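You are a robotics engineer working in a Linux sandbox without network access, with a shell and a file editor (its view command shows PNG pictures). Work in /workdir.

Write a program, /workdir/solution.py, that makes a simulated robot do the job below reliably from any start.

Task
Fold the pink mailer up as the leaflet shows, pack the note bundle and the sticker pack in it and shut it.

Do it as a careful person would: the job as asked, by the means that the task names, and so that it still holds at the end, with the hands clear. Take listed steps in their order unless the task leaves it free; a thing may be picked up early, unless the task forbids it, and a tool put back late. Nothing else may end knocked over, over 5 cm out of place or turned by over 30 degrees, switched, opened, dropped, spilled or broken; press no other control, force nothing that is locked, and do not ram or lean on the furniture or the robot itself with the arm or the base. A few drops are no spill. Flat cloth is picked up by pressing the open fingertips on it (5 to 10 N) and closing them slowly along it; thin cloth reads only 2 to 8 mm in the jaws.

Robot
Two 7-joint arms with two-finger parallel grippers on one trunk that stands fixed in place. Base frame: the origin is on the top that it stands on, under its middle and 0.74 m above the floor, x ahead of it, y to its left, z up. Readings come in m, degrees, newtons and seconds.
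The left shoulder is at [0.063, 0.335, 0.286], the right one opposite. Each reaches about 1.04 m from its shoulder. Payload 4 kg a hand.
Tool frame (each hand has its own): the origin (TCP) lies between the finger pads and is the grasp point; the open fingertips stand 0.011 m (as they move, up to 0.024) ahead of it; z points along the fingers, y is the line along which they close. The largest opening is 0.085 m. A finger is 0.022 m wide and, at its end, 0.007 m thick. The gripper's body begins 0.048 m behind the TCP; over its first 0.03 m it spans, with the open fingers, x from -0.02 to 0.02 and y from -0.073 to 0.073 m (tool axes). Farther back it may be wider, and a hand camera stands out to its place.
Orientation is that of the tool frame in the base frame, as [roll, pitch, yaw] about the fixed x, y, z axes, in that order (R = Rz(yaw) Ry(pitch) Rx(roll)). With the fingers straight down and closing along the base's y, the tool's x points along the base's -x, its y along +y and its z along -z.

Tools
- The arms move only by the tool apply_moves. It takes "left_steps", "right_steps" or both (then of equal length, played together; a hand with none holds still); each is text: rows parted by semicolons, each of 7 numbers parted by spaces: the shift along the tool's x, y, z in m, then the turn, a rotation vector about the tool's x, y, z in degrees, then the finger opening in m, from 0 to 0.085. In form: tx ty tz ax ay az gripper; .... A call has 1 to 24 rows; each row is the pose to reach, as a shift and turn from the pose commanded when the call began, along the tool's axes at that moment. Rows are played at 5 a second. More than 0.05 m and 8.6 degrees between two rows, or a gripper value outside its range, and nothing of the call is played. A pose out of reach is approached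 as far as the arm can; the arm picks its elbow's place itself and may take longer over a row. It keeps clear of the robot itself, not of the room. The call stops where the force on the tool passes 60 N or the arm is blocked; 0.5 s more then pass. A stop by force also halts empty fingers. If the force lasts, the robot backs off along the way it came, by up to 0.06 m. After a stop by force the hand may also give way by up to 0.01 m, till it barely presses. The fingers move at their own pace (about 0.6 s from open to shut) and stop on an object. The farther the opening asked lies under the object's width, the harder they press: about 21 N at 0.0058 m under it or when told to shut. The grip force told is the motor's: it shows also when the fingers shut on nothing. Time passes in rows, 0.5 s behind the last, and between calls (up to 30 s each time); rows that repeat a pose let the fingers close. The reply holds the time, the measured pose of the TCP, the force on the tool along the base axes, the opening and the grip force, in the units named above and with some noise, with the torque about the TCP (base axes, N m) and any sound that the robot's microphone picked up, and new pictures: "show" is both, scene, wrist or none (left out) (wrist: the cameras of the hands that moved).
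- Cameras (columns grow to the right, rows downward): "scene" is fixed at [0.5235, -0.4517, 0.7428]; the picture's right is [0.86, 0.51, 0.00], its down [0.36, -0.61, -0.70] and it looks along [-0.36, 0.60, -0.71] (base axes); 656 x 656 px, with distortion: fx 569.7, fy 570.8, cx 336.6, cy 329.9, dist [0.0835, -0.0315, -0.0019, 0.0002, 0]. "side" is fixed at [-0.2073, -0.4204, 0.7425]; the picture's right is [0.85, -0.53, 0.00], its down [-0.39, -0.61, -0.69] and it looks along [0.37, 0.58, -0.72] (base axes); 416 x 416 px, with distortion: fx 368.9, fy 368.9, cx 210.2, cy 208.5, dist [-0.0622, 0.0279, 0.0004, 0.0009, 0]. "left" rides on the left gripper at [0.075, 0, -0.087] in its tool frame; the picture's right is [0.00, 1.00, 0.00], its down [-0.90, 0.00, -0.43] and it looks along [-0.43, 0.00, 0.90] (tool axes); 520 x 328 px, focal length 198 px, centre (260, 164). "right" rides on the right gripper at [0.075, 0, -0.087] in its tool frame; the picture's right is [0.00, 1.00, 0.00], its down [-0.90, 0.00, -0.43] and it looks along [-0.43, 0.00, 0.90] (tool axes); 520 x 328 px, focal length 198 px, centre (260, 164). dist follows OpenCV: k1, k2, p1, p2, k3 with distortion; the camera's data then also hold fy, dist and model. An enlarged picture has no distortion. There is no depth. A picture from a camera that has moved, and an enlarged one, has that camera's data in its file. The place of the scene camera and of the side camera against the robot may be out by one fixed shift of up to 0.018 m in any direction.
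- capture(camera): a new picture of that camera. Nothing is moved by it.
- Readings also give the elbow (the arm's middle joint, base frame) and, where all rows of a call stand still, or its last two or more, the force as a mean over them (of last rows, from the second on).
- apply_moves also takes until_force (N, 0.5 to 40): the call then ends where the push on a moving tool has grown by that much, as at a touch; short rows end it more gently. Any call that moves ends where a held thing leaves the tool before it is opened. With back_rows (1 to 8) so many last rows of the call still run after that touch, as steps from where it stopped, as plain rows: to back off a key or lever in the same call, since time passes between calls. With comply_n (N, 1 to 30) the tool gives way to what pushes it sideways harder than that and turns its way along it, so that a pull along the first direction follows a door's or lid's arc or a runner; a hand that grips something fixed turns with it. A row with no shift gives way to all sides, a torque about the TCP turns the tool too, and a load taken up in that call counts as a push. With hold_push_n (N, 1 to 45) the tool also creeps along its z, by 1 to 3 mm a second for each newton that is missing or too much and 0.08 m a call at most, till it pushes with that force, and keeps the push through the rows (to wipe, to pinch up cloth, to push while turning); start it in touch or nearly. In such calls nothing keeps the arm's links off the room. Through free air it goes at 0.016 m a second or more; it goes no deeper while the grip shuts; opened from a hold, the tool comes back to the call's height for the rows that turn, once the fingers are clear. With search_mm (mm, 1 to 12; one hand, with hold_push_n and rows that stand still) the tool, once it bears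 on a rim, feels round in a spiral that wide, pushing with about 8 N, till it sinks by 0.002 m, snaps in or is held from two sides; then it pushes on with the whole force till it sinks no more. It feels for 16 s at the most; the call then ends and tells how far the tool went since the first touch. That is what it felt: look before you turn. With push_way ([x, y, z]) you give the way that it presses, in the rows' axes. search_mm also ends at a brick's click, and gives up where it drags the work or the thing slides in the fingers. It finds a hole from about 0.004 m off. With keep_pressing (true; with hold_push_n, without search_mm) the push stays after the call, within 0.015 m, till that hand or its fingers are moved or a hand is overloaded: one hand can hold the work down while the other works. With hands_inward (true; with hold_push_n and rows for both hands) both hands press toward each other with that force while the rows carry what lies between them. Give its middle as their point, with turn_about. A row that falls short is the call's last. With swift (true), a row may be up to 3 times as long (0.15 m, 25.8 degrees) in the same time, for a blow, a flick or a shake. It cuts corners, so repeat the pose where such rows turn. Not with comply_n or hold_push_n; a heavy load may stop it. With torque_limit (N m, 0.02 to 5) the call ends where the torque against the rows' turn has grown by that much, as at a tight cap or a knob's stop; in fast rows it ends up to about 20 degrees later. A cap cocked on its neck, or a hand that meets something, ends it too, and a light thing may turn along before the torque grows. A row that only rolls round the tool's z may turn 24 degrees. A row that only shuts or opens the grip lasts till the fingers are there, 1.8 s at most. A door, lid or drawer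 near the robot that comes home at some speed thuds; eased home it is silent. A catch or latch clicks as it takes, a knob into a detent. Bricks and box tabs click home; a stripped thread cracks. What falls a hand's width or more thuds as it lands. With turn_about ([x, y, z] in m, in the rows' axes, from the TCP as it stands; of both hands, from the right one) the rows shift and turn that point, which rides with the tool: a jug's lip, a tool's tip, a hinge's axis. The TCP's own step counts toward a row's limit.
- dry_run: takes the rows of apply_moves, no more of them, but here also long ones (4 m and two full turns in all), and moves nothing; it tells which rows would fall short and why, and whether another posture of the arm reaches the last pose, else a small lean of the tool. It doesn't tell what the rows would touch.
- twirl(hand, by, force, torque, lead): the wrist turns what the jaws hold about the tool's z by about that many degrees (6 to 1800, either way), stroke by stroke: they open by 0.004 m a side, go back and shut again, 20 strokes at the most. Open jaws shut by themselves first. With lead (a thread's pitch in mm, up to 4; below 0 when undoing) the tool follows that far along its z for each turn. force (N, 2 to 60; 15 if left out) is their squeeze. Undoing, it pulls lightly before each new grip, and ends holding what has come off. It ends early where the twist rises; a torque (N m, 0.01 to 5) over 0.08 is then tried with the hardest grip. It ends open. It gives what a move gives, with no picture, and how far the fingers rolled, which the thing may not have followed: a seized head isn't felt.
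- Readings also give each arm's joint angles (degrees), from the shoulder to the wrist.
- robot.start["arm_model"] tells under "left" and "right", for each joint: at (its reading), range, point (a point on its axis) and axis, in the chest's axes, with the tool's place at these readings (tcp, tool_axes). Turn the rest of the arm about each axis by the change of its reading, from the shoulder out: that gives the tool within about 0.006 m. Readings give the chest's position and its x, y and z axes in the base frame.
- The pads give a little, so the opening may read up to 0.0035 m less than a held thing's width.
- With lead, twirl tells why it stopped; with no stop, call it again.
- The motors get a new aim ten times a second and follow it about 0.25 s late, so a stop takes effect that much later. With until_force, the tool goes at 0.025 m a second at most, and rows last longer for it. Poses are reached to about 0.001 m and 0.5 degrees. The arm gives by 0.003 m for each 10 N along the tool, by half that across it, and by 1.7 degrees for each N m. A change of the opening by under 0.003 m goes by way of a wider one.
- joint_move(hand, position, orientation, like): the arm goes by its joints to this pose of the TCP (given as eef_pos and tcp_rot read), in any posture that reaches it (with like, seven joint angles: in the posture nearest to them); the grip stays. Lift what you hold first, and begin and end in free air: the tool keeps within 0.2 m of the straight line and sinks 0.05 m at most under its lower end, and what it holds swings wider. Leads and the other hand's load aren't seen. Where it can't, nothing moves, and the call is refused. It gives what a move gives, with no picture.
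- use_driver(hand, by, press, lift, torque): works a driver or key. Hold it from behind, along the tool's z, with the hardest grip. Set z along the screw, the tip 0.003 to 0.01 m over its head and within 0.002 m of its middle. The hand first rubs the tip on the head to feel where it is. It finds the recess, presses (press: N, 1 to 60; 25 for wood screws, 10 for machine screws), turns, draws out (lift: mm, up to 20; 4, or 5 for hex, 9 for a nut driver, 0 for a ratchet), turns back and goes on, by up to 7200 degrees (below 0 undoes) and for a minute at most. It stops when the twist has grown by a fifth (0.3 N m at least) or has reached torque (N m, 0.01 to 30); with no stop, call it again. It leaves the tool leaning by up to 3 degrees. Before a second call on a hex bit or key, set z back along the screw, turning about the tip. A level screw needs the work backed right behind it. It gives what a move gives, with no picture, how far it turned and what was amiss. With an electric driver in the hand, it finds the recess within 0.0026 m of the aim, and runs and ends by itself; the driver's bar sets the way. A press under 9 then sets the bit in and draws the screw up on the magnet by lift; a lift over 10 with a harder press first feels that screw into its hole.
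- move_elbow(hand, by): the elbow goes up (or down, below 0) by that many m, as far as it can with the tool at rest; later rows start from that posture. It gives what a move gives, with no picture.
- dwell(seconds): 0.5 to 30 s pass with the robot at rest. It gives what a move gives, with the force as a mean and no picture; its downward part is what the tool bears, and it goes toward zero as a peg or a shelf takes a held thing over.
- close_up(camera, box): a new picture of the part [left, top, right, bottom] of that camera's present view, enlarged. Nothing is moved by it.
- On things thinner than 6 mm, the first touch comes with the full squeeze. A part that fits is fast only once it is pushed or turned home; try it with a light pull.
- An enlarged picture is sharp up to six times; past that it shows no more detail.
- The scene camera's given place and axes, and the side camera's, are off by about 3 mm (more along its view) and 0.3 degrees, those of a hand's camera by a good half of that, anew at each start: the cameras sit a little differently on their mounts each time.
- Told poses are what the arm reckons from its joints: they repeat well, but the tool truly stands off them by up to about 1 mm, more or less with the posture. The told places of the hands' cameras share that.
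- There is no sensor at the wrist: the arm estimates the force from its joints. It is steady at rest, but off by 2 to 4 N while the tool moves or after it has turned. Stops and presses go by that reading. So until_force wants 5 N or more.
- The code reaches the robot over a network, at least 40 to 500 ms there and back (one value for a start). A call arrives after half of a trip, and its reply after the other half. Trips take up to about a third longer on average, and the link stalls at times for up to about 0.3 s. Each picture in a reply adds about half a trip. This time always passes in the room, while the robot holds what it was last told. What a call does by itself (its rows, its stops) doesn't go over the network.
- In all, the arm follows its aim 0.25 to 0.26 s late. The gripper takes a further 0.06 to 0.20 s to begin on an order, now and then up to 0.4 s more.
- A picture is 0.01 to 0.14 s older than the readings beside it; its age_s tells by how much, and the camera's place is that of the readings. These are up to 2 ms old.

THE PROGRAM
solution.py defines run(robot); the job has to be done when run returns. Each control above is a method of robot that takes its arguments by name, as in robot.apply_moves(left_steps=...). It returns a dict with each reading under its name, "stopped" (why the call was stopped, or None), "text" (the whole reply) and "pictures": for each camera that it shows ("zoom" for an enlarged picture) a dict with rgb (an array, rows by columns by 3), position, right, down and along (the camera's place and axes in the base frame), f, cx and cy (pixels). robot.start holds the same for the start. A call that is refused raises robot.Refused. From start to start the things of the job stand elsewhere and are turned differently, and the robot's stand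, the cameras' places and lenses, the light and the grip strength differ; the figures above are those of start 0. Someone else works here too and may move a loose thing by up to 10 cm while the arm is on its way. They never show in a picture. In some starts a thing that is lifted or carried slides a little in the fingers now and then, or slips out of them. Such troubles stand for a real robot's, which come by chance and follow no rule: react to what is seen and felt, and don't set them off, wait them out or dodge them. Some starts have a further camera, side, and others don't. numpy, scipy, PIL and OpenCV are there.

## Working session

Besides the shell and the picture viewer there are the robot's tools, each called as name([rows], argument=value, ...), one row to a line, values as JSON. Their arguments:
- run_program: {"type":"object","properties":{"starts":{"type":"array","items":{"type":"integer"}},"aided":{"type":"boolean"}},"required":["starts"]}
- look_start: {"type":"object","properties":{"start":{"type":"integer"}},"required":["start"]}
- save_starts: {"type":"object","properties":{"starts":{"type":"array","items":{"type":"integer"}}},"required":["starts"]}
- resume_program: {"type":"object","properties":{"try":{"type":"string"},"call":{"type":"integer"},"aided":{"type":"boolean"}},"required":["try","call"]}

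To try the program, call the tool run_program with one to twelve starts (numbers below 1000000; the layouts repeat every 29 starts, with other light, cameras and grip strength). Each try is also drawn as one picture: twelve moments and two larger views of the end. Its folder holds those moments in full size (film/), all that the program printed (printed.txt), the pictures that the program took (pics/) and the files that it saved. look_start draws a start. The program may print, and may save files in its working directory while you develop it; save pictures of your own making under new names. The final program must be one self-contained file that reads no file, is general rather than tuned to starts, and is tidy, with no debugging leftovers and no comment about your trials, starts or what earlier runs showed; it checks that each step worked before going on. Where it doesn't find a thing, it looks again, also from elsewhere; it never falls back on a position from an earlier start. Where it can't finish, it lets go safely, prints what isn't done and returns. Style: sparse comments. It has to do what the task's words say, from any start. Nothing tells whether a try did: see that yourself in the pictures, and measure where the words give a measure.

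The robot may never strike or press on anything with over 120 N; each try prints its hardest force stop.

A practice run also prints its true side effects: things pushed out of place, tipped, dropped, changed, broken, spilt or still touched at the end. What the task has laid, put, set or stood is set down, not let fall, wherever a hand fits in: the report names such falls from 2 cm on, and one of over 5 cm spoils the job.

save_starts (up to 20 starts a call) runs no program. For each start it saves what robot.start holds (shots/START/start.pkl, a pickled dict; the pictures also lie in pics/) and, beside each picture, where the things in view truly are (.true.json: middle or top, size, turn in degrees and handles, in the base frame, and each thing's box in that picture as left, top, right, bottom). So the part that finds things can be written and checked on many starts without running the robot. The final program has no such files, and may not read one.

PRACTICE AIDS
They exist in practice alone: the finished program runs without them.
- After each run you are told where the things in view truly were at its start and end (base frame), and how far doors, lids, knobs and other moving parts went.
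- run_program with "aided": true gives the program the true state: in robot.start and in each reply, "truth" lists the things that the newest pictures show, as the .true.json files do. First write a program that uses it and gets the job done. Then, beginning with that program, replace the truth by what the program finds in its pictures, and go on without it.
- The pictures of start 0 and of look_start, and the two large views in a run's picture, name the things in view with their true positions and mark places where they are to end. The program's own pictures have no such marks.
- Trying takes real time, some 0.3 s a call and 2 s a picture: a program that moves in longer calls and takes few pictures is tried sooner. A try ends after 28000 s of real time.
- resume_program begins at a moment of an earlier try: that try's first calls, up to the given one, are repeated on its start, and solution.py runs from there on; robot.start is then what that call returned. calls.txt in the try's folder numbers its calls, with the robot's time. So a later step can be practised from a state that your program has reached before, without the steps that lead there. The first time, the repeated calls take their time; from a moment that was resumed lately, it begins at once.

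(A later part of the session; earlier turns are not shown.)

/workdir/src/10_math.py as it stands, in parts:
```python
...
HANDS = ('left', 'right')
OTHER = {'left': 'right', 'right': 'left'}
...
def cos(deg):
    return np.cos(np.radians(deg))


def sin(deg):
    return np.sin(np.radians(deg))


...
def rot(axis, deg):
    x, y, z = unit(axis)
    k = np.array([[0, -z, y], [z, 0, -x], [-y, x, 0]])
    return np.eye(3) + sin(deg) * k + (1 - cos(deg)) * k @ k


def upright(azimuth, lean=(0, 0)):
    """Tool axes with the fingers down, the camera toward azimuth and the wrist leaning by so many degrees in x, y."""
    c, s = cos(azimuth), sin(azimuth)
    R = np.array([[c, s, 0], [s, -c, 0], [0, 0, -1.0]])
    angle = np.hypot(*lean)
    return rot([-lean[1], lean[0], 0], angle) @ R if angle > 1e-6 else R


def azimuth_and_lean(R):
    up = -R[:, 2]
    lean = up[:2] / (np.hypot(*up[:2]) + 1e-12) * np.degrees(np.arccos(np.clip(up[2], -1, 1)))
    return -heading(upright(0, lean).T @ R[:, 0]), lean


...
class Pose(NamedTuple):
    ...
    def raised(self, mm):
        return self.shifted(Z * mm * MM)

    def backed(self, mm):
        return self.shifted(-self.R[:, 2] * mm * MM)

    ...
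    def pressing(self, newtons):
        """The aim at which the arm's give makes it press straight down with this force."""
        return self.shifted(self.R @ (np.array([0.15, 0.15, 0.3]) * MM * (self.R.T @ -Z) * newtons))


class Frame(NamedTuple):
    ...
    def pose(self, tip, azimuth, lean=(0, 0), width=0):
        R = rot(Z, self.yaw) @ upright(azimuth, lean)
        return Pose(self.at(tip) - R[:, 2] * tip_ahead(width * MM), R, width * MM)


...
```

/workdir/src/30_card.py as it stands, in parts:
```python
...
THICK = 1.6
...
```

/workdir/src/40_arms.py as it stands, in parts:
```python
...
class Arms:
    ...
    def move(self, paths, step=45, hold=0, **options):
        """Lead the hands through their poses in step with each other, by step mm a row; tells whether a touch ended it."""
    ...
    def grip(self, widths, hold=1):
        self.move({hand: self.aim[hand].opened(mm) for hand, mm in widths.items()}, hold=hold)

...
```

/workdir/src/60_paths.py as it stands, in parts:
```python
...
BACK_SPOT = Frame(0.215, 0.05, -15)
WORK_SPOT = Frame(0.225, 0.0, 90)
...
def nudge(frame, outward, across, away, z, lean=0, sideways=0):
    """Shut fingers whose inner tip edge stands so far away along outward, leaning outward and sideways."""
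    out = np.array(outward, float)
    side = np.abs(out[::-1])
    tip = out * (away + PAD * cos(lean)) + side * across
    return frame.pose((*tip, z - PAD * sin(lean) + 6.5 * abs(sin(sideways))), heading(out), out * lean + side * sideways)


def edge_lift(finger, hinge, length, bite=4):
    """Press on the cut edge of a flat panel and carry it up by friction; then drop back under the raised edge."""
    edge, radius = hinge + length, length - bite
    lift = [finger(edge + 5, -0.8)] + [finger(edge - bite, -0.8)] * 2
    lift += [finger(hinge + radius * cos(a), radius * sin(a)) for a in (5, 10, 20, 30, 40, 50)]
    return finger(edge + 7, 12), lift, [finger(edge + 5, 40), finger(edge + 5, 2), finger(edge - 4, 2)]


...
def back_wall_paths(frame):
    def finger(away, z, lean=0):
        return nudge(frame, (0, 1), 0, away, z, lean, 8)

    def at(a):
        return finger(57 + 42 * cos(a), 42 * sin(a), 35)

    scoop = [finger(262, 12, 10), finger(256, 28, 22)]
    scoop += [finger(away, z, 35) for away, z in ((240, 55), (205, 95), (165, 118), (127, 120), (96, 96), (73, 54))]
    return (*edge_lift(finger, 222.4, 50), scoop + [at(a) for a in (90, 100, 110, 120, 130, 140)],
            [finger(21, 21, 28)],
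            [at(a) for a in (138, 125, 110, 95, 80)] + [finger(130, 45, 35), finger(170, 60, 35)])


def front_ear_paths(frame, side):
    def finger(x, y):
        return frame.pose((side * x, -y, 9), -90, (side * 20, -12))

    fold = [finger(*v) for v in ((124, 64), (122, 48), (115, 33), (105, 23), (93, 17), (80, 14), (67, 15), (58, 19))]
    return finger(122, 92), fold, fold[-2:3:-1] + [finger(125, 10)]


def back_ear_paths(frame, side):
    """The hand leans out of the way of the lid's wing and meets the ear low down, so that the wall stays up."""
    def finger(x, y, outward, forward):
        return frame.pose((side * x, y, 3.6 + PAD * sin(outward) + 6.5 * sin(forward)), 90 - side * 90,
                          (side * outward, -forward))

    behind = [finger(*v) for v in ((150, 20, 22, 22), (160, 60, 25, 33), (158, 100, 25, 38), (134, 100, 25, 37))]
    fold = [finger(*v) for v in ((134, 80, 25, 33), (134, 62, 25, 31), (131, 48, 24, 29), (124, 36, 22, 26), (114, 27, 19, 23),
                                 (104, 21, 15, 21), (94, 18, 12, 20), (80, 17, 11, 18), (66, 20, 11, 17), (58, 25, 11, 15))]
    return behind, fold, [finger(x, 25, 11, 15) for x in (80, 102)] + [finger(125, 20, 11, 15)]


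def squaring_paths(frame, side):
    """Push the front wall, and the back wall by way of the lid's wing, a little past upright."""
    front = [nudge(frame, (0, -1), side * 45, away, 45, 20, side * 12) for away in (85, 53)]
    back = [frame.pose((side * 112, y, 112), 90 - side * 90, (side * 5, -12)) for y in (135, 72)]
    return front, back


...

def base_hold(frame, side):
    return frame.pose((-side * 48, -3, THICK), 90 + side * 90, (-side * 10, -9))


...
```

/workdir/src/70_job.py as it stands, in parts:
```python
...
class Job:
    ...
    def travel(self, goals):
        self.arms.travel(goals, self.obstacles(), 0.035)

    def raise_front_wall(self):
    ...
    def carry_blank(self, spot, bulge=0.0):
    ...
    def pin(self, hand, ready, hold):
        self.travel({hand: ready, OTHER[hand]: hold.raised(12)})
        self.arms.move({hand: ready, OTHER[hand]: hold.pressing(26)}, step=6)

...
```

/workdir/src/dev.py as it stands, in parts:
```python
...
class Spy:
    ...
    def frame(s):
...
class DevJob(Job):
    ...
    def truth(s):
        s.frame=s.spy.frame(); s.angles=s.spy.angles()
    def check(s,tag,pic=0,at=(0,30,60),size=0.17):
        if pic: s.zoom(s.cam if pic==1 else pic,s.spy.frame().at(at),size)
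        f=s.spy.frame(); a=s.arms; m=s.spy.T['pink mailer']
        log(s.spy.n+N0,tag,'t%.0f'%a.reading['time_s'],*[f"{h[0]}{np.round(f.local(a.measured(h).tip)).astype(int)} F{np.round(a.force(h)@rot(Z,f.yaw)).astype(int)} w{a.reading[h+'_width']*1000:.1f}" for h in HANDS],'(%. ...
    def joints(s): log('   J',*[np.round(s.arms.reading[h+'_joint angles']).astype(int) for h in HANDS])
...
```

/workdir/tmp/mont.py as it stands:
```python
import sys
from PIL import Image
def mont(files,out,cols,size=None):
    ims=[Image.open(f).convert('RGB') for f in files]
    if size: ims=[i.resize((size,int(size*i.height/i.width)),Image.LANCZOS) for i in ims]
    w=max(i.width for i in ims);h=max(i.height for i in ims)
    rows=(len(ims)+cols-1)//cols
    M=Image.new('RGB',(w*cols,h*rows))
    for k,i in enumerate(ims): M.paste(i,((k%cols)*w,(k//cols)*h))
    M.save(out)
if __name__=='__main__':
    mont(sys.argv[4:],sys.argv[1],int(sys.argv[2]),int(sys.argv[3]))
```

```bash
cd /workdir && cat src/70_job.py src/dev.py exp/a1.py mk.sh tmp/last.sh tmp/fake.py tmp/t3.py
```

```text
# ---------------------------------------------------------------- the job

class Job:
    def __init__(self, robot):
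        self.arms = Arms(robot)
        self.frame = None
        self.angles = {}

    def obstacles(self):
        return [card_balls(self.frame, self.angles)] if self.frame else []

    def travel(self, goals):
        self.arms.travel(goals, self.obstacles(), 0.035)

    def raise_front_wall(self):
        frame, arms = self.frame, self.arms
        wall = np.vstack([card_balls(frame, {'front': a}, ['front']) for a in (110, 125, 142, 160)])
        best = (-np.inf,)
        for hand, across in product(HANDS, (-25, 25, -55, 55)):
            pushes = []
            for sideways in (0, -10, 10, -20, 20):
                paths = front_wall_paths(frame, across, sideways)
                key = [paths[0], *paths[3][::4], paths[3][-1]]
                pushes.append((comfort(hand, key) - abs(sideways) / 50 - 3 * sprawl(key), paths))
            merit, paths = max(pushes, key=lambda push: push[0])
            merit -= abs(across) / 200
            pusher = arm_balls(hand, paths[3][-1])
            for x, azimuth, lx, ly in product((0.3, 1), range(0, 360, 30), (0, -15, 15), (0, 10)):
                cost = np.hypot(lx, ly) / 100
                if merit + 1 - cost > best[0]:
                    hold = frame.pose((x * across, 24, THICK), azimuth, (lx, ly))
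                    balls = moving_balls(OTHER[hand], hold)
                    ease = min(comfort(OTHER[hand], [hold]), gap(balls, pusher) / 0.03, gap(balls, wall) / 0.008)
                    cost += 5 * max(0, SIGN[hand] * (hold.backed(200).p[1] - paths[0].backed(200).p[1]))
                    best = max(best, (merit + ease - cost, hand, hold, paths), key=lambda b: b[0])
        _, hand, hold, (ready, lift, under, fold, leave) = best
        holder = OTHER[hand]
        self.travel({hand: ready, holder: hold.raised(12)})
        arms.move({hand: ready, holder: hold.pressing(28)}, step=6)
        arms.move({hand: lift}, step=5)
        self.check('lift')
        arms.move({hand: under}, step=20)
        arms.move({hand: fold}, hold=20)
        self.check('over')
        arms.move({hand: leave})
        arms.move({holder: hold.raised(25)})

    def carry_blank(self, spot, bulge=0.0):
        frames = glide(self.frame, spot, bulge)
        grips = []
        for hand, x, azimuth, lean in product(HANDS, (-30, 30, -60, 60), (0, 180), (0, -12, 12, -24, 24)):
            path = [frame.pose((x, -56.8, 26), azimuth, (lean, 0)) for frame in frames]
            merit = comfort(hand, [path[0].opened(36)] + path[::2]) - abs(lean) / 100 - abs(x) / 500
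            grips.append((merit, hand, path))
        _, hand, path = max(grips, key=lambda grip: grip[0])
        top = self.frame.at((0, -56.3 * cos(self.angles['front']), 0)) - self.frame.at((0, 0, 0))
        over = path[0].opened(36).shifted(0.7 * top)
        self.travel({hand: over.raised(42), OTHER[hand]: AWAY[OTHER[hand]]})
        self.arms.move({hand: over})
        self.arms.move({hand: [path[0].opened(20), path[0]]}, hold=3)
        self.check('grip')
        self.arms.move({hand: path[1:]}, step=20)
        self.check('carried')
        self.arms.grip({hand: 25})
        self.arms.move({hand: path[-1].opened(25).raised(45)})

    def pin(self, hand, ready, hold):
        self.travel({hand: ready, OTHER[hand]: hold.raised(12)})
        self.arms.move({hand: ready, OTHER[hand]: hold.pressing(26)}, step=6)

    def raise_back_wall(self):
        arms = self.arms
        ready, lift, under, fold, press, leave = back_wall_paths(self.frame)
        hold = self.frame.pose((0, -22, THICK), -75, (10, -7))
        self.pin('left', ready, hold)
        arms.move({'left': lift}, step=5)
        self.check('lift')
        arms.move({'left': under}, step=20)
        arms.move({'left': fold}, step=15)
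        self.check('fold')
        arms.move({'right': [hold.raised(75), self.frame.pose((30, -200, 150), -75, (10, -7))]}, step=30)
        self.check('off', 1)
        arms.move({'left': press}, step=4, hold=20)
        self.check('over', 1)
        arms.move({'left': leave[:-2]}, step=5)
        arms.move({'left': leave[-2:]}, step=20)

    def fold_ears(self, side):
        arms, hand = self.arms, HANDS[side < 0]
        hold = base_hold(self.frame, side)
        ready, fold, leave = front_ear_paths(self.frame, side)
        self.pin(hand, ready, hold)
        arms.move({hand: fold}, hold=15)
        self.check('ear')
        arms.move({hand: leave}, step=8)
        self.check('ear')
        behind, fold, leave = back_ear_paths(self.frame, side)
        arms.move({hand: behind}, step=25)
        arms.move({hand: fold}, step=15, hold=15)
        self.check('ear')
        arms.move({hand: leave}, step=8)
        self.check('ear')
        arms.move({OTHER[hand]: hold.raised(25)})

    def square_walls(self, side):
        arms, hand = self.arms, HANDS[side < 0]
        hold = base_hold(self.frame, side)
        for ready, push in squaring_paths(self.frame, side):
            self.pin(hand, ready, hold)
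            arms.move({hand: push}, step=8, hold=3)
            self.check('push', 1)
            arms.move({hand: ready}, step=5)
            arms.move({OTHER[hand]: hold.raised(12)})
            self.check('squared')

    def roll_side(self, side):
        arms, hand = self.arms, HANDS[side < 0]
        hold = base_hold(self.frame, side)
        ready, lift, under, crease, carry, leave = side_wall_paths(self.frame, side)
        sweep, tuck = roll_paths(self.frame, side)
        at = (side * 90, 0, 40), 0.1
        self.pin(hand, ready, hold)
        arms.move({hand: lift}, step=5)
        self.check('lift')
        arms.move({hand: under}, step=20)
        arms.move({hand: crease})
        self.check('crease')
        for k in range(0, 9, 3):
            arms.move({hand: carry[k:k + 3]}, step=12)
            self.check('carry')
        arms.move({hand: carry[-1]}, hold=10)
        arms.move({hand: leave}, step=12)
        arms.move({hand: sweep[0]})
        self.check('free', 1, *at)
        for k, p in enumerate(sweep[1:] + tuck):
            arms.move({hand: p}, step=10)
            self.check('roll', k % 2, *at)
        arms.grip({hand: 0}, hold=4)
        self.check('squeeze')
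        arms.grip({hand: 24})
        self.check('open')
        arms.move({hand: arms.aim[hand].raised(65), OTHER[hand]: hold.raised(25)})
        self.check('done', 1, *at)
np.set_printoptions(precision=4,suppress=True,linewidth=200)
N0=0
LOG=open('log.txt','w')
def log(*a):
    print(*a,file=LOG); LOG.flush()
NAMES={'front wall':'front','back wall':'back','lid':'lid','tuck flap':'flap'}
for _s,_w in ((1,'right'),(-1,'left')):
    for _a,_b in (('front ear','front ear'),('back ear','back ear'),('lid wing','wing'),('outer wall','outer'),('wall top','rim'),('inner wall','inner')): NAMES[_w+' '+_a]=(_b,_s)
def short(k): return k if isinstance(k,str) else ''.join(w[0] for w in k[0].split())+'-+'[k[1]>0]
class Spy:
    def __init__(s,robot):
        s.r=robot; s.start=robot.start; s.Refused=robot.Refused; s.T={}; s.n=0; s.cams=dict(robot.start.get('pictures') or {}); s.note(robot.start)
    def note(s,r):
        s.now={t['name'].replace('pink mailer ',''):t for t in r.get('truth',[])}; s.T.update(s.now); return r
    def __getattr__(s,k):
        def f(**kw):
            r=s.note(getattr(s.r,k)(**kw)); s.n+=1
            if k=='apply_moves':
                extra=[l for l in r['text'].split('\n') if l and not l.startswith(('left_','right_','chest','time_s','left joints allow','right joints allow'))]
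                if extra: log('   >>',s.n,extra)
            return r
        return f
    def frame(s):
        t=s.T['pink mailer']; f=Frame(*t['centre'][:2],t['yaw']); ang=s.angles(); pl=placements(ang); A=[(0,0)]; B=[t['centre'][:2]]
        for n,t in s.now.items():
            if n in NAMES and 'ear' not in n and 'wing' not in n:
                p=PANELS[NAMES[n]]
                if p.parent=='base' or abs(pl[p.parent][0][2,2]-1)<1e-3 and t['pivot'][2]<0.004: A.append(np.array(p.outward)*p.hinge*MM); B.append(t['pivot'][:2])
        if len(A)<3: return f
        A=np.array(A)@[1,1j]; B=np.array(B)@[1,1j]; r=((B-B.mean())*np.conj(A-A.mean())).sum(); r/=abs(r); c=B.mean()-r*A.mean()
        return Frame(c.real,c.imag,np.degrees(np.angle(r)))
    def angles(s): return {NAMES[n]:t['now'] for n,t in s.T.items() if n in NAMES}
class DevJob(Job):
    def __init__(s,robot):
        s.spy=Spy(robot); super().__init__(s.spy); s.cam='scene'
    def zoom(s,cam,at,size):
        if cam in HANDS:
            p,R,_=s.arms.measured(cam); A=R@CAMERA_AXES; c=dict(position=p+R@CAMERA_AT,right=A[:,0],down=A[:,1],along=A[:,2],f=197.8,cx=260,cy=164); W,H=520,328
        else:
            if cam not in s.spy.cams: s.spy.cams[cam]=s.spy.capture(camera=cam)['pictures'][cam]
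            c=s.spy.cams[cam]; H,W=c['rgb'].shape[:2]
        d=np.array(at)-c['position']; z=d@c['along']; u=c['f']*(d@c['right'])/z+c['cx']; v=c['f']*(d@c['down'])/z+c['cy']; r=c['f']*size/z
        s.spy.close_up(camera=cam,box=[int(max(0,u-r)),int(max(0,v-r)),int(min(W,u+r)),int(min(H,v+r))])
    def truth(s):
        s.frame=s.spy.frame(); s.angles=s.spy.angles()
    def check(s,tag,pic=0,at=(0,30,60),size=0.17):
        if pic: s.zoom(s.cam if pic==1 else pic,s.spy.frame().at(at),size)
        f=s.spy.frame(); a=s.arms; m=s.spy.T['pink mailer']
        log(s.spy.n+N0,tag,'t%.0f'%a.reading['time_s'],*[f"{h[0]}{np.round(f.local(a.measured(h).tip)).astype(int)} F{np.round(a.force(h)@rot(Z,f.yaw)).astype(int)} w{a.reading[h+'_width']*1000:.1f}" for h in HANDS],'(%.0f %.0f %.1f z%.0f t%s)'%(f.x*1000,f.y*1000,f.yaw,m['centre'][2]*1000,m['tilt']),' '.join('%s=%.0f'%(short(NAMES.get(n,n)),t['now']) for n,t in sorted(s.spy.now.items()) if abs(t.get('now',0))>1.5))
    def joints(s): log('   J',*[np.round(s.arms.reading[h+'_joint angles']).astype(int) for h in HANDS])
    def travel(s,goals,*a,**k):
        super().travel(goals,*a,**k); s.joints()
def run(robot):
    import traceback
    try: main(DevJob(robot))
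    except Exception: log(traceback.format_exc()[-900:])
def main(j):
    j.truth(); j.cam='side'
    j.raise_front_wall(); j.check('front'); j.truth()
    j.carry_blank(BACK_SPOT); j.check('P1',1,(0,190,40),0.13); j.truth()
    j.raise_back_wall(); j.check('back'); j.truth()
    j.carry_blank(WORK_SPOT,0.03); j.check('A',1); j.truth()
    for s in (-1,1): j.fold_ears(s); j.check('EARS'); j.truth()
    j.square_walls(1); j.truth()
    for s in (1,-1): j.roll_side(s); j.check('SIDE'); j.truth()
#!/bin/bash
cd /workdir; cat src/[0-8]*.py src/dev.py "$@" > solution.py
#!/bin/bash
# log of the newest run and a montage of its pictures
cd /workdir; R=$(ls -d runs/* | tail -1); echo $R; cat $R/log.txt 2>/dev/null | sed -E 's/ w0.0//g; s/ z1 t0//; s/\[ +/[/g; s/  +/ /g' | cut -c1-${W:-330}
F=$(ls $R/pics/*.png | grep -v /000_ | tail -${3:-12}); [ -n "$F" ] && python3 tmp/mont.py tmp/m.png ${1:-4} ${2:-400} $F
# kinematic stand-in for the robot, to check planning code offline
import glob,os,sys,pickle,json,time
os.chdir('/workdir/tmp')
for f in sorted(glob.glob('/workdir/src/[0-8]*.py')): exec(compile(open(f).read(),f,'exec'))
def things(n):
    T={}
    for f in glob.glob(f'/workdir/shots/{n}/pics/*.true.json'):
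        for t in json.load(open(f))['things']: T[t['name']]=t
    return T
class Fake:
    class Refused(Exception): pass
    def __init__(s,n):
        s.start=pickle.load(open(f'/workdir/shots/{n}/start.pkl','rb')); s.t=0; s.pose=Arms(s).aim; s.reset()
    def reset(s): s.m=dict(margin=99,j7=0,fix=1,hands=1,sprawl=0,low=1)
    def apply_moves(s,**kw):
        rows={}
        for h in HANDS:
            if h+'_steps' in kw:
                p,R,_=s.pose[h]; A=np.array([[float(v) for v in r.split()] for r in kw[h+'_steps'].split(';')]); assert len(A)<=24
                rows[h]=[Pose(p+R@a[:3],R@Rotation.from_rotvec(a[3:6],degrees=True).as_matrix(),a[6]) for a in A]
        for i in range(len(A)):
            for h in rows:
                assert rows_between(s.pose[h],rows[h][i],0.048)<1.04
                s.pose[h]=q=rows[h][i]; _,r,m=posture(h,q); M=s.m
                M['margin']=min(M['margin'],m); M['fix']=min(M['fix'],gap(hand_balls(q),FIXTURES)); M['sprawl']=max(M['sprawl'],sprawl([q]))
                if s.t>8: M['j7']=max(M['j7'],abs(r))
            s.m['hands']=min(s.m['hands'],gap(arm_balls('left',s.pose['left']),arm_balls('right',s.pose['right'])))
        s.t+=len(A)*0.2+0.7
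        r=dict(stopped=None,text='',time_s=s.t)
        for h in HANDS:
            q=s.pose[h]; r.update({h+'_eef_pos':q.p,h+'_tcp_rot':Rotation.from_matrix(q.R).as_euler('xyz',degrees=True),h+'_width':q.width,h+'_wrist_force':[0,0,0],h+'_joint angles':[0]*6+[posture(h,q)[1]]})
        return r
    def report(s,tag):
        M=s.m; o='%s t%.0f m%.0f j%.0f f%.0f h%.0f s%.0f |'%(tag,s.t,M['margin'],M['j7'],M['fix']*1e3,M['hands']*1e3,M['sprawl']*1e3); s.reset(); return o
exec(open('/workdir/tmp/fake.py').read())
r=Fake(24); j=Job(r)
Job.joints=lambda s:0
Job.check=lambda s,tag,*a,**k:print(r.report(tag),end=' ')
j.frame=BACK_SPOT; j.angles['front']=85
j.raise_back_wall(); j.angles.update(back=78,lid=-25,flap=18); print()
j.carry_blank(WORK_SPOT,0.03); j.frame=WORK_SPOT; print()
for s in (-1,1):
    j.fold_ears(s); j.angles.update({('front ear',s):85,('back ear',s):85}); print()
j.square_walls(1); print()
for s in (1,):
    j.roll_side(s); j.angles.update({(k,s):90 for k in ('outer','rim','inner')}); print()
```

View /workdir/start0/pics/000_scene.png

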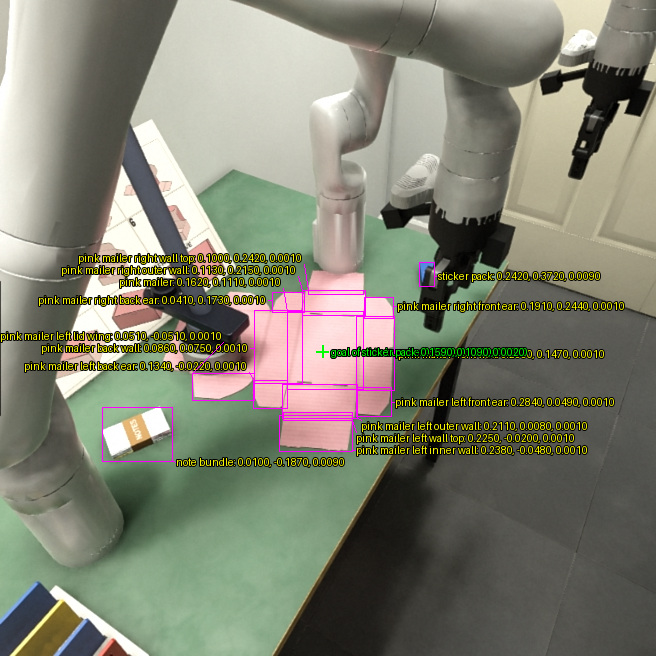

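```bash
cd /workdir && ls runs && cat runs/024_start24/log.txt | sed -E 's/ w0.0//g; s/ z1 t0//; s/\[ +/[/g; s/  +/ /g' | cut -c1-200 | head -50; nproc; free -g
```

```text
003_start8
004_start6
005_start6
006_start6
007_start6
008_start6
009_start6
010_start14
010_start3
010_start9
011_start6
012_start24
012_start28
013_start24
014_start24
015_start24
016_start24
017_start24
018_start24
019_start24
020_start24
021_start24
022_start24
023_start24
024_start24
 J [95 36 20 121 -4 22 48] [44 35 0 120 0 25 -46]
3 lift t12 l[-7 24 2] F[5 1 22] r[-25 -106 42] F[-2 -9 4] (201 -34 87.2) front=48
6 over t22 l[-7 24 2] F[5 0 22] r[-24 -31 18] F[-1 -3 6] (201 -35 87.2) front=147 fe-=-21 fe+=-21
8 front t26 l[-7 25 26] F[-1 0 -2] r[-25 -96 71] F[-1 0 0] (201 -35 87.2) front=85 fe-=-7 fe+=-7
 J [77 30 25 115 -20 39 53] [14 -2 12 117 0 65 -62]
11 grip t32 l[30 -56 26] F[-1 -2 -1] w2.0 r[-279 -141 240] F[-2 1 1] (202 -35 87.5) front=90 fe-=-7 fe+=-7
12 carried t36 l[30 -56 26] F[1 0 -2] w2.0 r[208 -326 240] F[0 -2 1] (214 50 -15.2) front=90 fe-=-7 fe+=-7
15 P1 t38 l[30 -56 72] F[0 1 -2] w24.8 r[208 -326 240] F[0 -2 0] (214 50 -15.2) front=85 fe-=-7 fe+=-7
 J [43 41 58 139 -55 38 -15] [55 35 -4 123 -27 20 -123]
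19 lift t53 l[1 269 38] F[-1 9 6] r[0 -21 3] F[-2 -6 23] (214 49 -15.3) front=85 fe-=-7 fe+=-7 flap=48
22 fold t62 l[1 35 24] F[1 1 4] r[0 -21 3] F[-1 -6 22] (214 49 -15.2) back=137 front=85 fe-=-7 lid=-52 fe+=-7 flap=16
24 off t65 l[0 35 23] F[0 -1 1] r[30 -199 150] F[-1 0 -1] (214 48 -15.2) back=138 front=85 lid=-23 fe+=-7 flap=15
26 over t70 l[2 94 17] F[1 -1 0] r[29 -136 150] F[-1 -1 0] (198 -12 -14.4) back=86 front=84 lid=-20 fe+=-7 flap=16
28 back t76 l[4 243 55] F[0 -2 -1] r[29 -136 150] F[0 -1 0] (198 -12 -14.3) back=70 front=84 fe-=-7 lid=-20 fe+=-7 flap=16
 J [66 33 -5 106 4 41 121] [24 -2 22 117 1 65 -62]
32 grip t89 l[30 -56 26] F[1 0 -1] w2.0 r[207 -264 239] F[1 -1 1] (198 -12 -14.6) back=68 front=90 fe-=-7 lid=-21 fe+=-7
33 carried t93 l[30 -56 26] F[-3 0 0] w2.0 r[-320 -108 239] F[-2 -1 1] (225 1 89.7) back=67 front=90 fe-=-7 lid=-21 fe+=-7
36 A t95 l[30 -57 72] F[-2 -2 -1] w24.8 r[-320 -108 239] F[-1 0 2] (225 1 89.7) back=67 front=85 fe-=-7 lid=-21 fe+=-7
 J [83 43 54 132 -72 50 -63] [8 38 -11 127 -38 26 18]
39 ear t108 l[47 -2 3] F[2 2 25] r[-58 -19 9] F[-1 1 0] (225 1 89.7) back=67 front=84 fe-=140 fe+=-7
40 ear t111 l[47 -2 3] F[2 2 25] r[-125 -9 9] F[1 0 0] (225 1 89.8) back=67 front=78 fe-=79 fe+=-7
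43 ear t122 l[47 -2 3] F[1 3 25] r[-58 25 7] F[0 1 2] (225 0 89.8) back=62 front=79 be-=139 fe-=120 fe+=-7
44 ear t124 l[47 -2 3] F[1 3 25] r[-125 21 7] F[0 1 -1] (225 0 89.8) back=57 front=76 be-=79 fe-=79 fe+=-7
45 EARS t125 l[47 -2 27] F[-2 -1 -1] r[-125 21 7] F[0 1 -1] (225 1 89.8) back=57 front=76 be-=79 fe-=79 fe+=-7
 J [41 42 35 128 -66 50 48] [57 33 16 132 -57 27 -80]
48 ear t136 l[57 -19 9] F[-2 2 2] r[-47 -2 3] F[-3 1 28] (225 1 89.8) back=57 front=84 be-=79 fe-=79 fe+=141
49 ear t139 l[125 -10 10] F[-3 0 1] r[-47 -2 3] F[-3 1 28] (225 1 89.8) back=57 front=78 be-=79 fe-=79 fe+=79
52 ear t150 l[57 25 8] F[-2 1 1] r[-47 -2 3] F[-2 1 28] (226 1 89.8) back=62 front=79 be-=79 fe-=79 be+=139 fe+=121
53 ear t152 l[125 20 8] F[-1 1 -1] r[-47 -2 3] F[-2 1 27] (226 1 89.8) back=56 front=76 be-=79 fe-=79 be+=79 fe+=79
54 EARS t153 l[125 20 7] F[-2 1 -1] r[-48 -3 27] F[0 0 -1] (226 1 89.8) back=56 front=76 be-=79 fe-=79 be+=79 fe+=79
 J [50 42 30 109 -46 59 10] [58 33 16 132 -56 27 -81]
58 push t160 l[45 -68 44] F[0 -5 0] r[-48 -3 3] F[-2 1 28] (224 1 90.6) back=56 front=89 be-=79 fe-=79 lid=-21 be+=79 fe+=79
60 squared t164 l[43 -98 43] F[-2 1 0] r[-48 -4 14] F[-1 -1 -1] (224 1 90.7) back=56 front=85 be-=79 fe-=79 lid=-21 be+=79 fe+=79
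 J [121 10 68 143 -34 42 -115] [58 33 16 132 -56 27 -81]
65 push t173 l[113 69 112] F[-3 1 -2] r[-48 -3 3] F[-2 1 26] (224 1 90.7) back=56 front=85 be-=79 fe-=79 lid=-21 be+=79 fe+=79
67 squared t178 l[114 131 112] F[-1 0 -1] r[-49 -4 14] F[-1 0 0] (224 1 90.7) back=56 front=85 be-=79 fe-=79 lid=-21 be+=79 fe+=79 flap=16
 J [58 39 49 139 -51 43 -56] [57 33 16 132 -56 27 -80]
70 lift t186 l[194 0 44] F[7 0 8] r[-48 -3 3] F[-5 1 26] (224 1 90.8) back=56 front=85 be-=79 fe-=79 be+=79 fe+=79 i+=46 r+=5
72 crease t190 l[160 1 36] F[1 -2 0] r[-48 -3 3] F[-6 1 26] (224 1 90.7) back=56 front=85 be-=79 fe-=79 be+=79 fe+=79 i+=65 o+=10 r+=13
73 carry t192 l[133 1 62] F[0 0 1] r[-48 -3 3] F[-6 1 26] (224 1 90.7) back=56 front=84 be-=79 fe-=79 be+=79 fe+=80 i+=69 o+=39 r+=12
74 carry t194 l[97 1 71] F[1 1 2] r[-48 -3 3] F[-6 1 26] (224 1 90.7) back=56 front=81 be-=79 fe-=79 be+=79 fe+=85 i+=71 o+=69 r+=11
75 carry t196 l[61 1 64] F[-1 0 6] r[-48 -3 3] F[-6 1 26] (224 1 90.7) back=58 front=75 be-=79 fe-=79 be+=108 fe+=125 i+=67 o+=100 r+=10
79 free t205 l[174 1 58] F[-3 1 2] w44.4 r[-48 -3 3] F[-5 1 26] (224 1 90.8) back=57 front=73 be-=79 fe-=79 be+=79 fe+=79 i+=40 o+=53
80 roll t207 l[134 1 61] F[-3 1 0] w44.4 r[-48 -3 3] F[-5 1 26] (224 1 90.8) back=57 front=73 be-=79 fe-=79 be+=79 fe+=80 i+=40 o+=63
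82 roll t209 l[104 0 59] F[-2 0 1] w44.0 r[-48 -3 3] F[-5 1 26] (224 1 90.8) back=57 front=73 be-=79 fe-=79 be+=87 fe+=88 i+=46 o+=86 r+=3
83 roll t210 l[84 1 55] F[-1 0 2] w44.4 r[-48 -3 3] F[-5 1 26] (224 1 90.8) back=57 front=74 be-=79 fe-=79 be+=109 fe+=125 i+=50 o+=101 r+=6
85 roll t212 l[72 1 52] F[-2 0 1] w44.4 r[-48 -3 3] F[-5 1 26] (224 1 90.8) back=57 front=70 be-=79 fe-=79 be+=122 fe+=135 i+=59 o+=108 r+=8
86 roll t213 l[66 1 50] F[0 0 2] w44.4 r[-48 -3 3] F[-4 1 26] (224 1 90.8) back=61 front=69 be-=79 fe-=79 be+=134 fe+=142 i+=61 o+=114 r+=8
88 roll t214 l[64 1 48] F[-4 3 9] w45.2 r[-48 -3 3] F[-5 1 26] (224 1 90.8) back=65 front=67 be-=79 fe-=79 be+=142 fe+=144 i+=65 o+=118 r+=7
89 roll t216 l[61 1 45] F[-5 5 21] w44.8 r[-47 -3 3] F[-5 1 26] (224 1 90.8) back=71 front=71 be-=79 fe-=79 be+=154 fe+=154 i+=67 o+=122 r+=8
2
               total        used        free      shared  buff/cache   available
Mem:               3           0           3           0           0           3
Swap:              0           0           0
```

```bash
cd /workdir && python3 - <<'EOF'
import re
p='src/60_paths.py'; s=open(p).read()
s=s.replace("""scoop + [at(a) for a in (90, 100, 110, 120, 130, 140)],
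            [finger(21, 21, 28)],
""","""scoop + [at(a) for a in (90, 100, 110, 120, 130, 140)] + [finger(21, 21, 30)],
""")
s=s.replace("(67, 15), (58, 19))]\n    return finger(122, 92), fold, fold[-2:3:-1] + [finger(125, 10)]",
 "(67, 15), (58, 19), (50, 27))]\n    return finger(122, 92), fold, [finger(x, 25) for x in (65, 100)] + [finger(125, 10)]")
s=s.replace("(66, 20, 11, 17), (58, 25, 11, 15))]","(66, 20, 11, 17), (57, 26, 11, 15),\n                                 (52, 33, 11, 15))]")
a=s.index('def squaring_paths'); b=s.index('def base_hold')
s=s[:a]+'''def squaring_path(frame, side):
    """Stroke down the ears' sloping top edges, which draws the back and front walls upright."""
    def finger(y, z):
        return frame.pose((side * 86, y, z), 90 - side * 90, (0, -12))

    return [finger(*v) for v in ((40, 75), (40, 63), (-2, 38), (-2, 70), (-40, 75), (-40, 65), (2, 40), (2, 75))]


def side_wall_paths(frame, side):
    """The leading fingertip rolls the inner wall up and over; the other one comes down outside the outer wall."""
    def finger(away, z):
        return nudge(frame, (side, 0), 0, away, z, 0, -16)

    def rolling(outer, slope, reach, lean, width=None):
        x = 85.7 + 61.9 * cos(outer) + reach * cos(slope) + 7.3 * sin(slope)
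        z = 0.8 + 61.9 * sin(outer) + reach * sin(slope) - 7.3 * cos(slope)
        x, z = x + 6 * cos(lean) - 6.5 * sin(lean), z - 6 * sin(lean) - 6.5 * cos(lean)
        width = (86.7 - x) / cos(lean) if width is None else width
        R = rot(Y, side * lean) @ upright(-90, (0, -10 - 0.3 * lean))
        return frame.pose((side * (x + width / 2 * cos(lean)), 0, z - width / 2 * sin(lean)), *azimuth_and_lean(R), width)

    ready, lift, under = edge_lift(finger, 146, 55.7)
    roll = [rolling(*v) for v in (
        (0, 22, 47, 20, 0), (2, 35, 47, 20, 0), (5, 50, 47, 20, 0), (8, 70, 47, 20, 0), (12, 95, 46, 20, 0),
        (30, 115, 44, 24, 10), (50, 137, 41, 32, 34), (68, 157, 38, 38, 54), (80, 171, 36, 38, 52), (87, 182, 33, 35),
        (90, 200, 31, 25), (90, 215, 31, 17), (90, 230, 34, 10), (90, 245, 38, 5), (90, 258, 41, 2), (90, 268, 42, 0))]
    return ready, lift, [under[0], rolling(0, 25, 75, 20, 0), rolling(0, 11, 70, 20, 0), rolling(0, 17, 52, 20, 0)], roll


'''+s[b:]
open(p,'w').write(s)
p='src/70_job.py'; s=open(p).read()
a=s.index('    def pin(')
s=s[:a]+'''    def pin(self, hand, ready, hold, approach=12):
        self.travel({hand: ready, OTHER[hand]: hold.backed(approach)})
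        self.arms.move({hand: ready, OTHER[hand]: [hold.backed(12), hold.backed(5), hold, hold.pressing(26)]}, step=25)

    def raise_back_wall(self):
        arms = self.arms
        ready, lift, under, fold, leave = back_wall_paths(self.frame)
        hold = self.frame.pose((0, -30, THICK), -90, (24, -16))
        self.pin('left', ready, hold, 75)
        arms.move({'left': lift}, step=5)
        self.check('lift')
        arms.move({'left': under}, step=20)
        arms.move({'left': fold}, step=15, hold=20)
        self.check('over', 1)
        arms.move({'left': leave[:-2]}, step=5)
        arms.move({'left': leave[-2:]}, step=20)
        arms.move({'right': hold.backed(75)})

    def fold_ears(self, side):
        arms, hand = self.arms, HANDS[side < 0]
        hold = base_hold(self.frame, side)
        ready, fold, leave = front_ear_paths(self.frame, side)
        self.pin(hand, ready, hold)
        arms.move({hand: fold}, hold=15)
        self.check('ear')
        arms.move({hand: leave}, step=8)
        self.check('ear')
        behind, fold, leave = back_ear_paths(self.frame, side)
        arms.move({hand: behind}, step=25)
        arms.move({hand: fold}, step=15, hold=15)
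        self.check('ear')
        arms.move({hand: leave}, step=8)
        self.check('ear')
        arms.move({OTHER[hand]: hold.raised(25)})

    def roll_side(self, side):
        arms, hand = self.arms, HANDS[side < 0]
        hold = base_hold(self.frame, side)
        ready, lift, under, roll = side_wall_paths(self.frame, side)
        strokes = squaring_path(self.frame, side)
        at = (side * 90, 0, 40), 0.1
        self.pin(hand, strokes[0], hold)
        arms.move({hand: strokes[:3]}, step=10)
        self.check('stroke', 1, *at)
        arms.move({hand: strokes[3:7]}, step=10)
        self.check('stroke')
        arms.move({hand: [strokes[-1], ready.raised(60), ready]})
        self.check('squared')
        arms.move({hand: lift}, step=5)
        self.check('lift')
        arms.move({hand: under}, step=20)
        self.check('under')
        self.joints()
        for k, p in enumerate(roll):
            arms.move({hand: p}, step=10)
            self.check('roll', k % 2 and k > 3, *at)
        arms.grip({hand: 0}, hold=4)
        self.check('squeeze')
        arms.grip({hand: 24})
        self.check('open')
        arms.move({hand: arms.aim[hand].raised(65), OTHER[hand]: hold.raised(25)})
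        self.check('done', 1, *at)
'''
open(p,'w').write(s)
EOF
cat > exp/a1.py <<'EOF'
def main(j):
    j.truth(); j.cam='side'
    j.raise_front_wall(); j.check('front'); j.truth()
    j.carry_blank(BACK_SPOT); j.check('P1'); j.truth()
    j.raise_back_wall(); j.check('back'); j.truth()
    j.carry_blank(WORK_SPOT,0.03); j.check('A'); j.truth()
    for s in (-1,1): j.fold_ears(s); j.check('EARS'); j.truth()
    for s in (1,): j.roll_side(s); j.check('SIDE'); j.truth()
EOF
sed -i '/square_walls/d' tmp/t3.py; python3 tmp/t3.py && ./mk.sh exp/a1.py
```

```text
lift t14 m5 j93 f99 h173 s37 | over t29 m3 j84 f114 h49 s54 | 
grip t46 m3 j131 f60 h53 s72 | carried t50 m15 j126 f74 h164 s0 | 
ear t64 m5 j100 f108 h31 s13 | ear t67 m2 j52 f146 h38 s0 | ear t78 m3 j85 f61 h29 s0 | ear t81 m5 j83 f91 h35 s0 | 
ear t93 m5 j118 f108 h31 s13 | ear t96 m2 j52 f146 h38 s0 | ear t107 m3 j85 f61 h29 s0 | ear t110 m5 j83 f91 h35 s0 | 
stroke t116 m5 j129 f93 h40 s0 | stroke t119 m18 j125 f118 h41 s0 | squared t121 m6 j126 f108 h57 s0 | lift t125 m6 j106 f109 h143 s0 | under t129 m-0 j104 f92 h157 s0 | roll t130 m2 j52 f109 h173 s0 | roll t131 m2 j50 f109 h169 s0 | roll t132 m2 j44 f112 h161 s0 | roll t133 m3 j38 f117 h149 s0 | roll t134 m4 j34 f126 h130 s0 | roll t136 m5 j34 f136 h121 s0 | roll t137 m6 j48 f144 h107 s0 | roll t138 m7 j60 f149 h87 s0 | roll t139 m8 j61 f152 h73 s0 | roll t140 m8 j58 f151 h64 s0 | roll t141 m8 j47 f151 h55 s0 | roll t142 m9 j27 f152 h44 s0 | roll t143 m13 j5 f141 h33 s0 | roll t144 m15 j19 f133 h27 s0 | roll t145 m15 j27 f129 h28 s0 | roll t146 m15 j33 f127 h30 s0 | squeeze t148 m15 j33 f127 h31 s0 | open t149 m15 j33 f127 h28 s0 | done t150 m8 j100 f107 h27 s0 | 
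```

run_program(starts=[24], aided=true)

```text
start 24: the program ran to its end; ended at 50 s after 17 calls; force stops 1, the hardest at 65 N; side effects: wj mailer left front ear is still touched; picture: runs/025_start24/film.png
truly, at the start (base frame, m): pink mailer middle [0.201, -0.034, 0.001], turned 87.0 degrees; note bundle middle [0.236, -0.314, 0.009], turned 73.0 degrees; pink mailer inside top [0.197, -0.034, 0.002], turned 87.0 degrees; sticker pack middle [0.2, 0.343, 0.009], turned -81.0 degrees; pink mailer right front ear middle [0.289, 0.07, 0.001], turned to -0.0 degrees (shut 90.0, open 0.0); pink mailer front wall middle [0.285, -0.038, 0.001], turned to 0.0 degrees (shut 90.0, open 0.0); pink mailer right inner wall middle [0.21, 0.141, 0.001], turned to 0.0 degrees (shut 90.0, open 0.0); pink mailer right wall top middle [0.208, 0.111, 0.001], turned to 0.0 degrees (shut 90.0, open 0.0); pink mailer right outer wall middle [0.207, 0.08, 0.001], turned to -0.0 degrees (shut 90.0, open 0.0); pink mailer left front ear middle [0.279, -0.146, 0.001], turned to -0.0 degrees (shut 90.0, open 0.0); pink mailer left inner wall middle [0.193, -0.21, 0.001], turned to 0.0 degrees (shut 90.0, open 0.0); pink mailer left wall top middle [0.194, -0.179, 0.001], turned to 0.0 degrees (shut 90.0, open 0.0); pink mailer left outer wall middle [0.196, -0.149, 0.001], turned to -0.0 degrees (shut 90.0, open 0.0); pink mailer right back ear middle [0.124, 0.078, 0.001], turned to 0.0 degrees (shut 90.0, open 0.0); pink mailer back wall middle [0.117, -0.03, 0.001], turned to -0.0 degrees (shut 90.0, open 0.0)
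truly, at the end (base frame, m): pink mailer middle [0.197, 0.016, 0.001], turned -18.0 degrees; note bundle middle [0.236, -0.314, 0.009], turned 73.0 degrees; pink mailer inside top [0.198, 0.02, 0.002], turned -18.0 degrees; sticker pack middle [0.235, 0.359, 0.009], turned -28.0 degrees; pink mailer front wall middle [0.18, -0.036, 0.029], turned to 92.9 degrees (shut 90.0, open 0.0); pink mailer tuck flap middle [0.272, 0.252, 0.001], turned to -0.1 degrees (shut 90.0, open 0.0); pink mailer back wall middle [0.222, 0.096, 0.001], turned to -0.0 degrees (shut 90.0, open 0.0); pink mailer right outer wall middle [0.306, -0.019, 0.001], turned to 0.0 degrees (shut 90.0, open 0.0); pink mailer right back ear middle [0.325, 0.062, 0.001], turned to 0.3 degrees (shut 90.0, open 0.0); pink mailer right front ear middle [0.282, -0.072, 0.028], turned to -6.5 degrees (shut 90.0, open 0.0); pink mailer right wall top middle [0.335, -0.029, 0.001], turned to 0.0 degrees (shut 90.0, open 0.0); pink mailer right inner wall middle [0.364, -0.038, 0.001], turned to -0.1 degrees (shut 90.0, open 0.0); pink mailer left outer wall middle [0.088, 0.051, 0.001], turned to 0.0 degrees (shut 90.0, open 0.0); pink mailer lid middle [0.248, 0.176, 0.001], turned to 0.0 degrees (shut 90.0, open 0.0); pink mailer left back ear middle [0.119, 0.128, 0.001], turned to 0.2 degrees (shut 90.0, open 0.0); pink mailer left front ear middle [0.077, -0.005, 0.028], turned to -3.7 degrees (shut 90.0, open 0.0)
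truly, parts that move: pink mailer right front ear turns from 90 (shut) to 0 (open) degrees: -0 at the start, -20.1 to -0 on the way, -6.5 at the end; pink mailer front wall turns from 90 (shut) to 0 (open) degrees: 0 at the start, 0 to 146.5 on the way, 92.9 at the end; pink mailer right inner wall turns from 90 (shut) to 0 (open) degrees: 0 at the start, -0.1 to 0 on the way, -0.1 at the end; pink mailer right wall top turns from 90 (shut) to 0 (open) degrees: 0 at the start, 0 to 0 on the way, 0 at the end; pink mailer right outer wall turns from 90 (shut) to 0 (open) degrees: -0 at the start, -0 to 0.1 on the way, 0 at the end; pink mailer left front ear turns from 90 (shut) to 0 (open) degrees: -0 at the start, -20.1 to -0 on the way, -3.7 at the end; pink mailer left inner wall turns from 90 (shut) to 0 (open) degrees: 0 at the start, 0 to 0 on the way, 0 at the end; pink mailer left wall top turns from 90 (shut) to 0 (open) degrees: 0 at the start, 0 to 0 on the way, 0 at the end
```

```bash
cd /workdir && W=200 tmp/last.sh 4 400 12
```

```text
runs/025_start24
 J [95 36 20 121 -5 22 48] [44 35 0 119 0 26 -46]
3 lift t12 l[-8 24 2] F[3 2 22] r[-25 -105 43] F[-3 -8 4] (201 -34 87.2) front=49
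6 over t22 l[-8 24 2] F[3 2 22] r[-24 -32 18] F[-1 -3 6] (201 -35 87.2) front=146 fe-=-20 fe+=-20
8 front t26 l[-8 24 26] F[-2 0 -2] r[-25 -95 71] F[0 0 0] (201 -34 87.2) front=84 fe-=-6 fe+=-6
 J [76 30 25 115 -20 39 54] [14 -3 12 118 0 65 -63]
11 grip t32 l[30 -56 25] F[-2 -1 0] w2.0 r[-278 -140 240] F[-3 0 2] (202 -35 87.2) front=90 fe-=-6 fe+=-6
12 carried t36 l[31 -56 25] F[1 1 -3] w2.0 r[206 -326 240] F[0 -2 1] (214 50 -15.2) front=90 fe-=-6 fe+=-6
14 P1 t38 l[30 -56 71] F[-1 1 -2] w24.8 r[206 -326 240] F[0 -2 1] (214 49 -15.2) front=85 fe-=-6 fe+=-6
 J [44 42 59 139 -56 39 -13] [31 31 -6 125 -46 36 -101]
 >> 17 ['stops so far: 1, the hardest at 65 N', 'stopped in row 6 (right hand): the force on the tool passed its limit at 65 N (the readings are from after the stop); the commanded pose is now the mea
ile "solution.py", line 725, in run
 try: main(DevJob(robot))
 ~~~~^^^^^^^^^^^^^^^
 File "solution.py", line 731, in main
 j.raise_back_wall(); j.check('back'); j.truth()
 ~~~~~~~~~~~~~~~~~^^
 File "solution.py", line 617, in raise_back_wall
 self.pin('left', ready, hold, 75)
 ~~~~~~~~^^^^^^^^^^^^^^^^^^^^^^^^^
 File "solution.py", line 611, in pin
 self.arms.move({hand: ready, OTHER[hand]: [hold.backed(12), hold.backed(5), hold, hold.pressing(26)]}, step=25)
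 ~~~~~~~~~~~~~~^^^^^^^^^^^^^^^^^^^^^^^^^^^^^^^^^^^^^^^^^^^^^^^^^^^^^^^^^^^^^^^^^^^^^^^^^^^^^^^^^^^^^^^^^^^^^^^^^
 File "solution.py", line 370, in move
 raise Trouble('a move was stopped: %s' % stop)
<run_path>.Trouble: a move was stopped: stopped in row 6 (right hand): the force on the tool passed its limit at 65 N (the readings are from after the stop); the commanded pose is now the measured one
```

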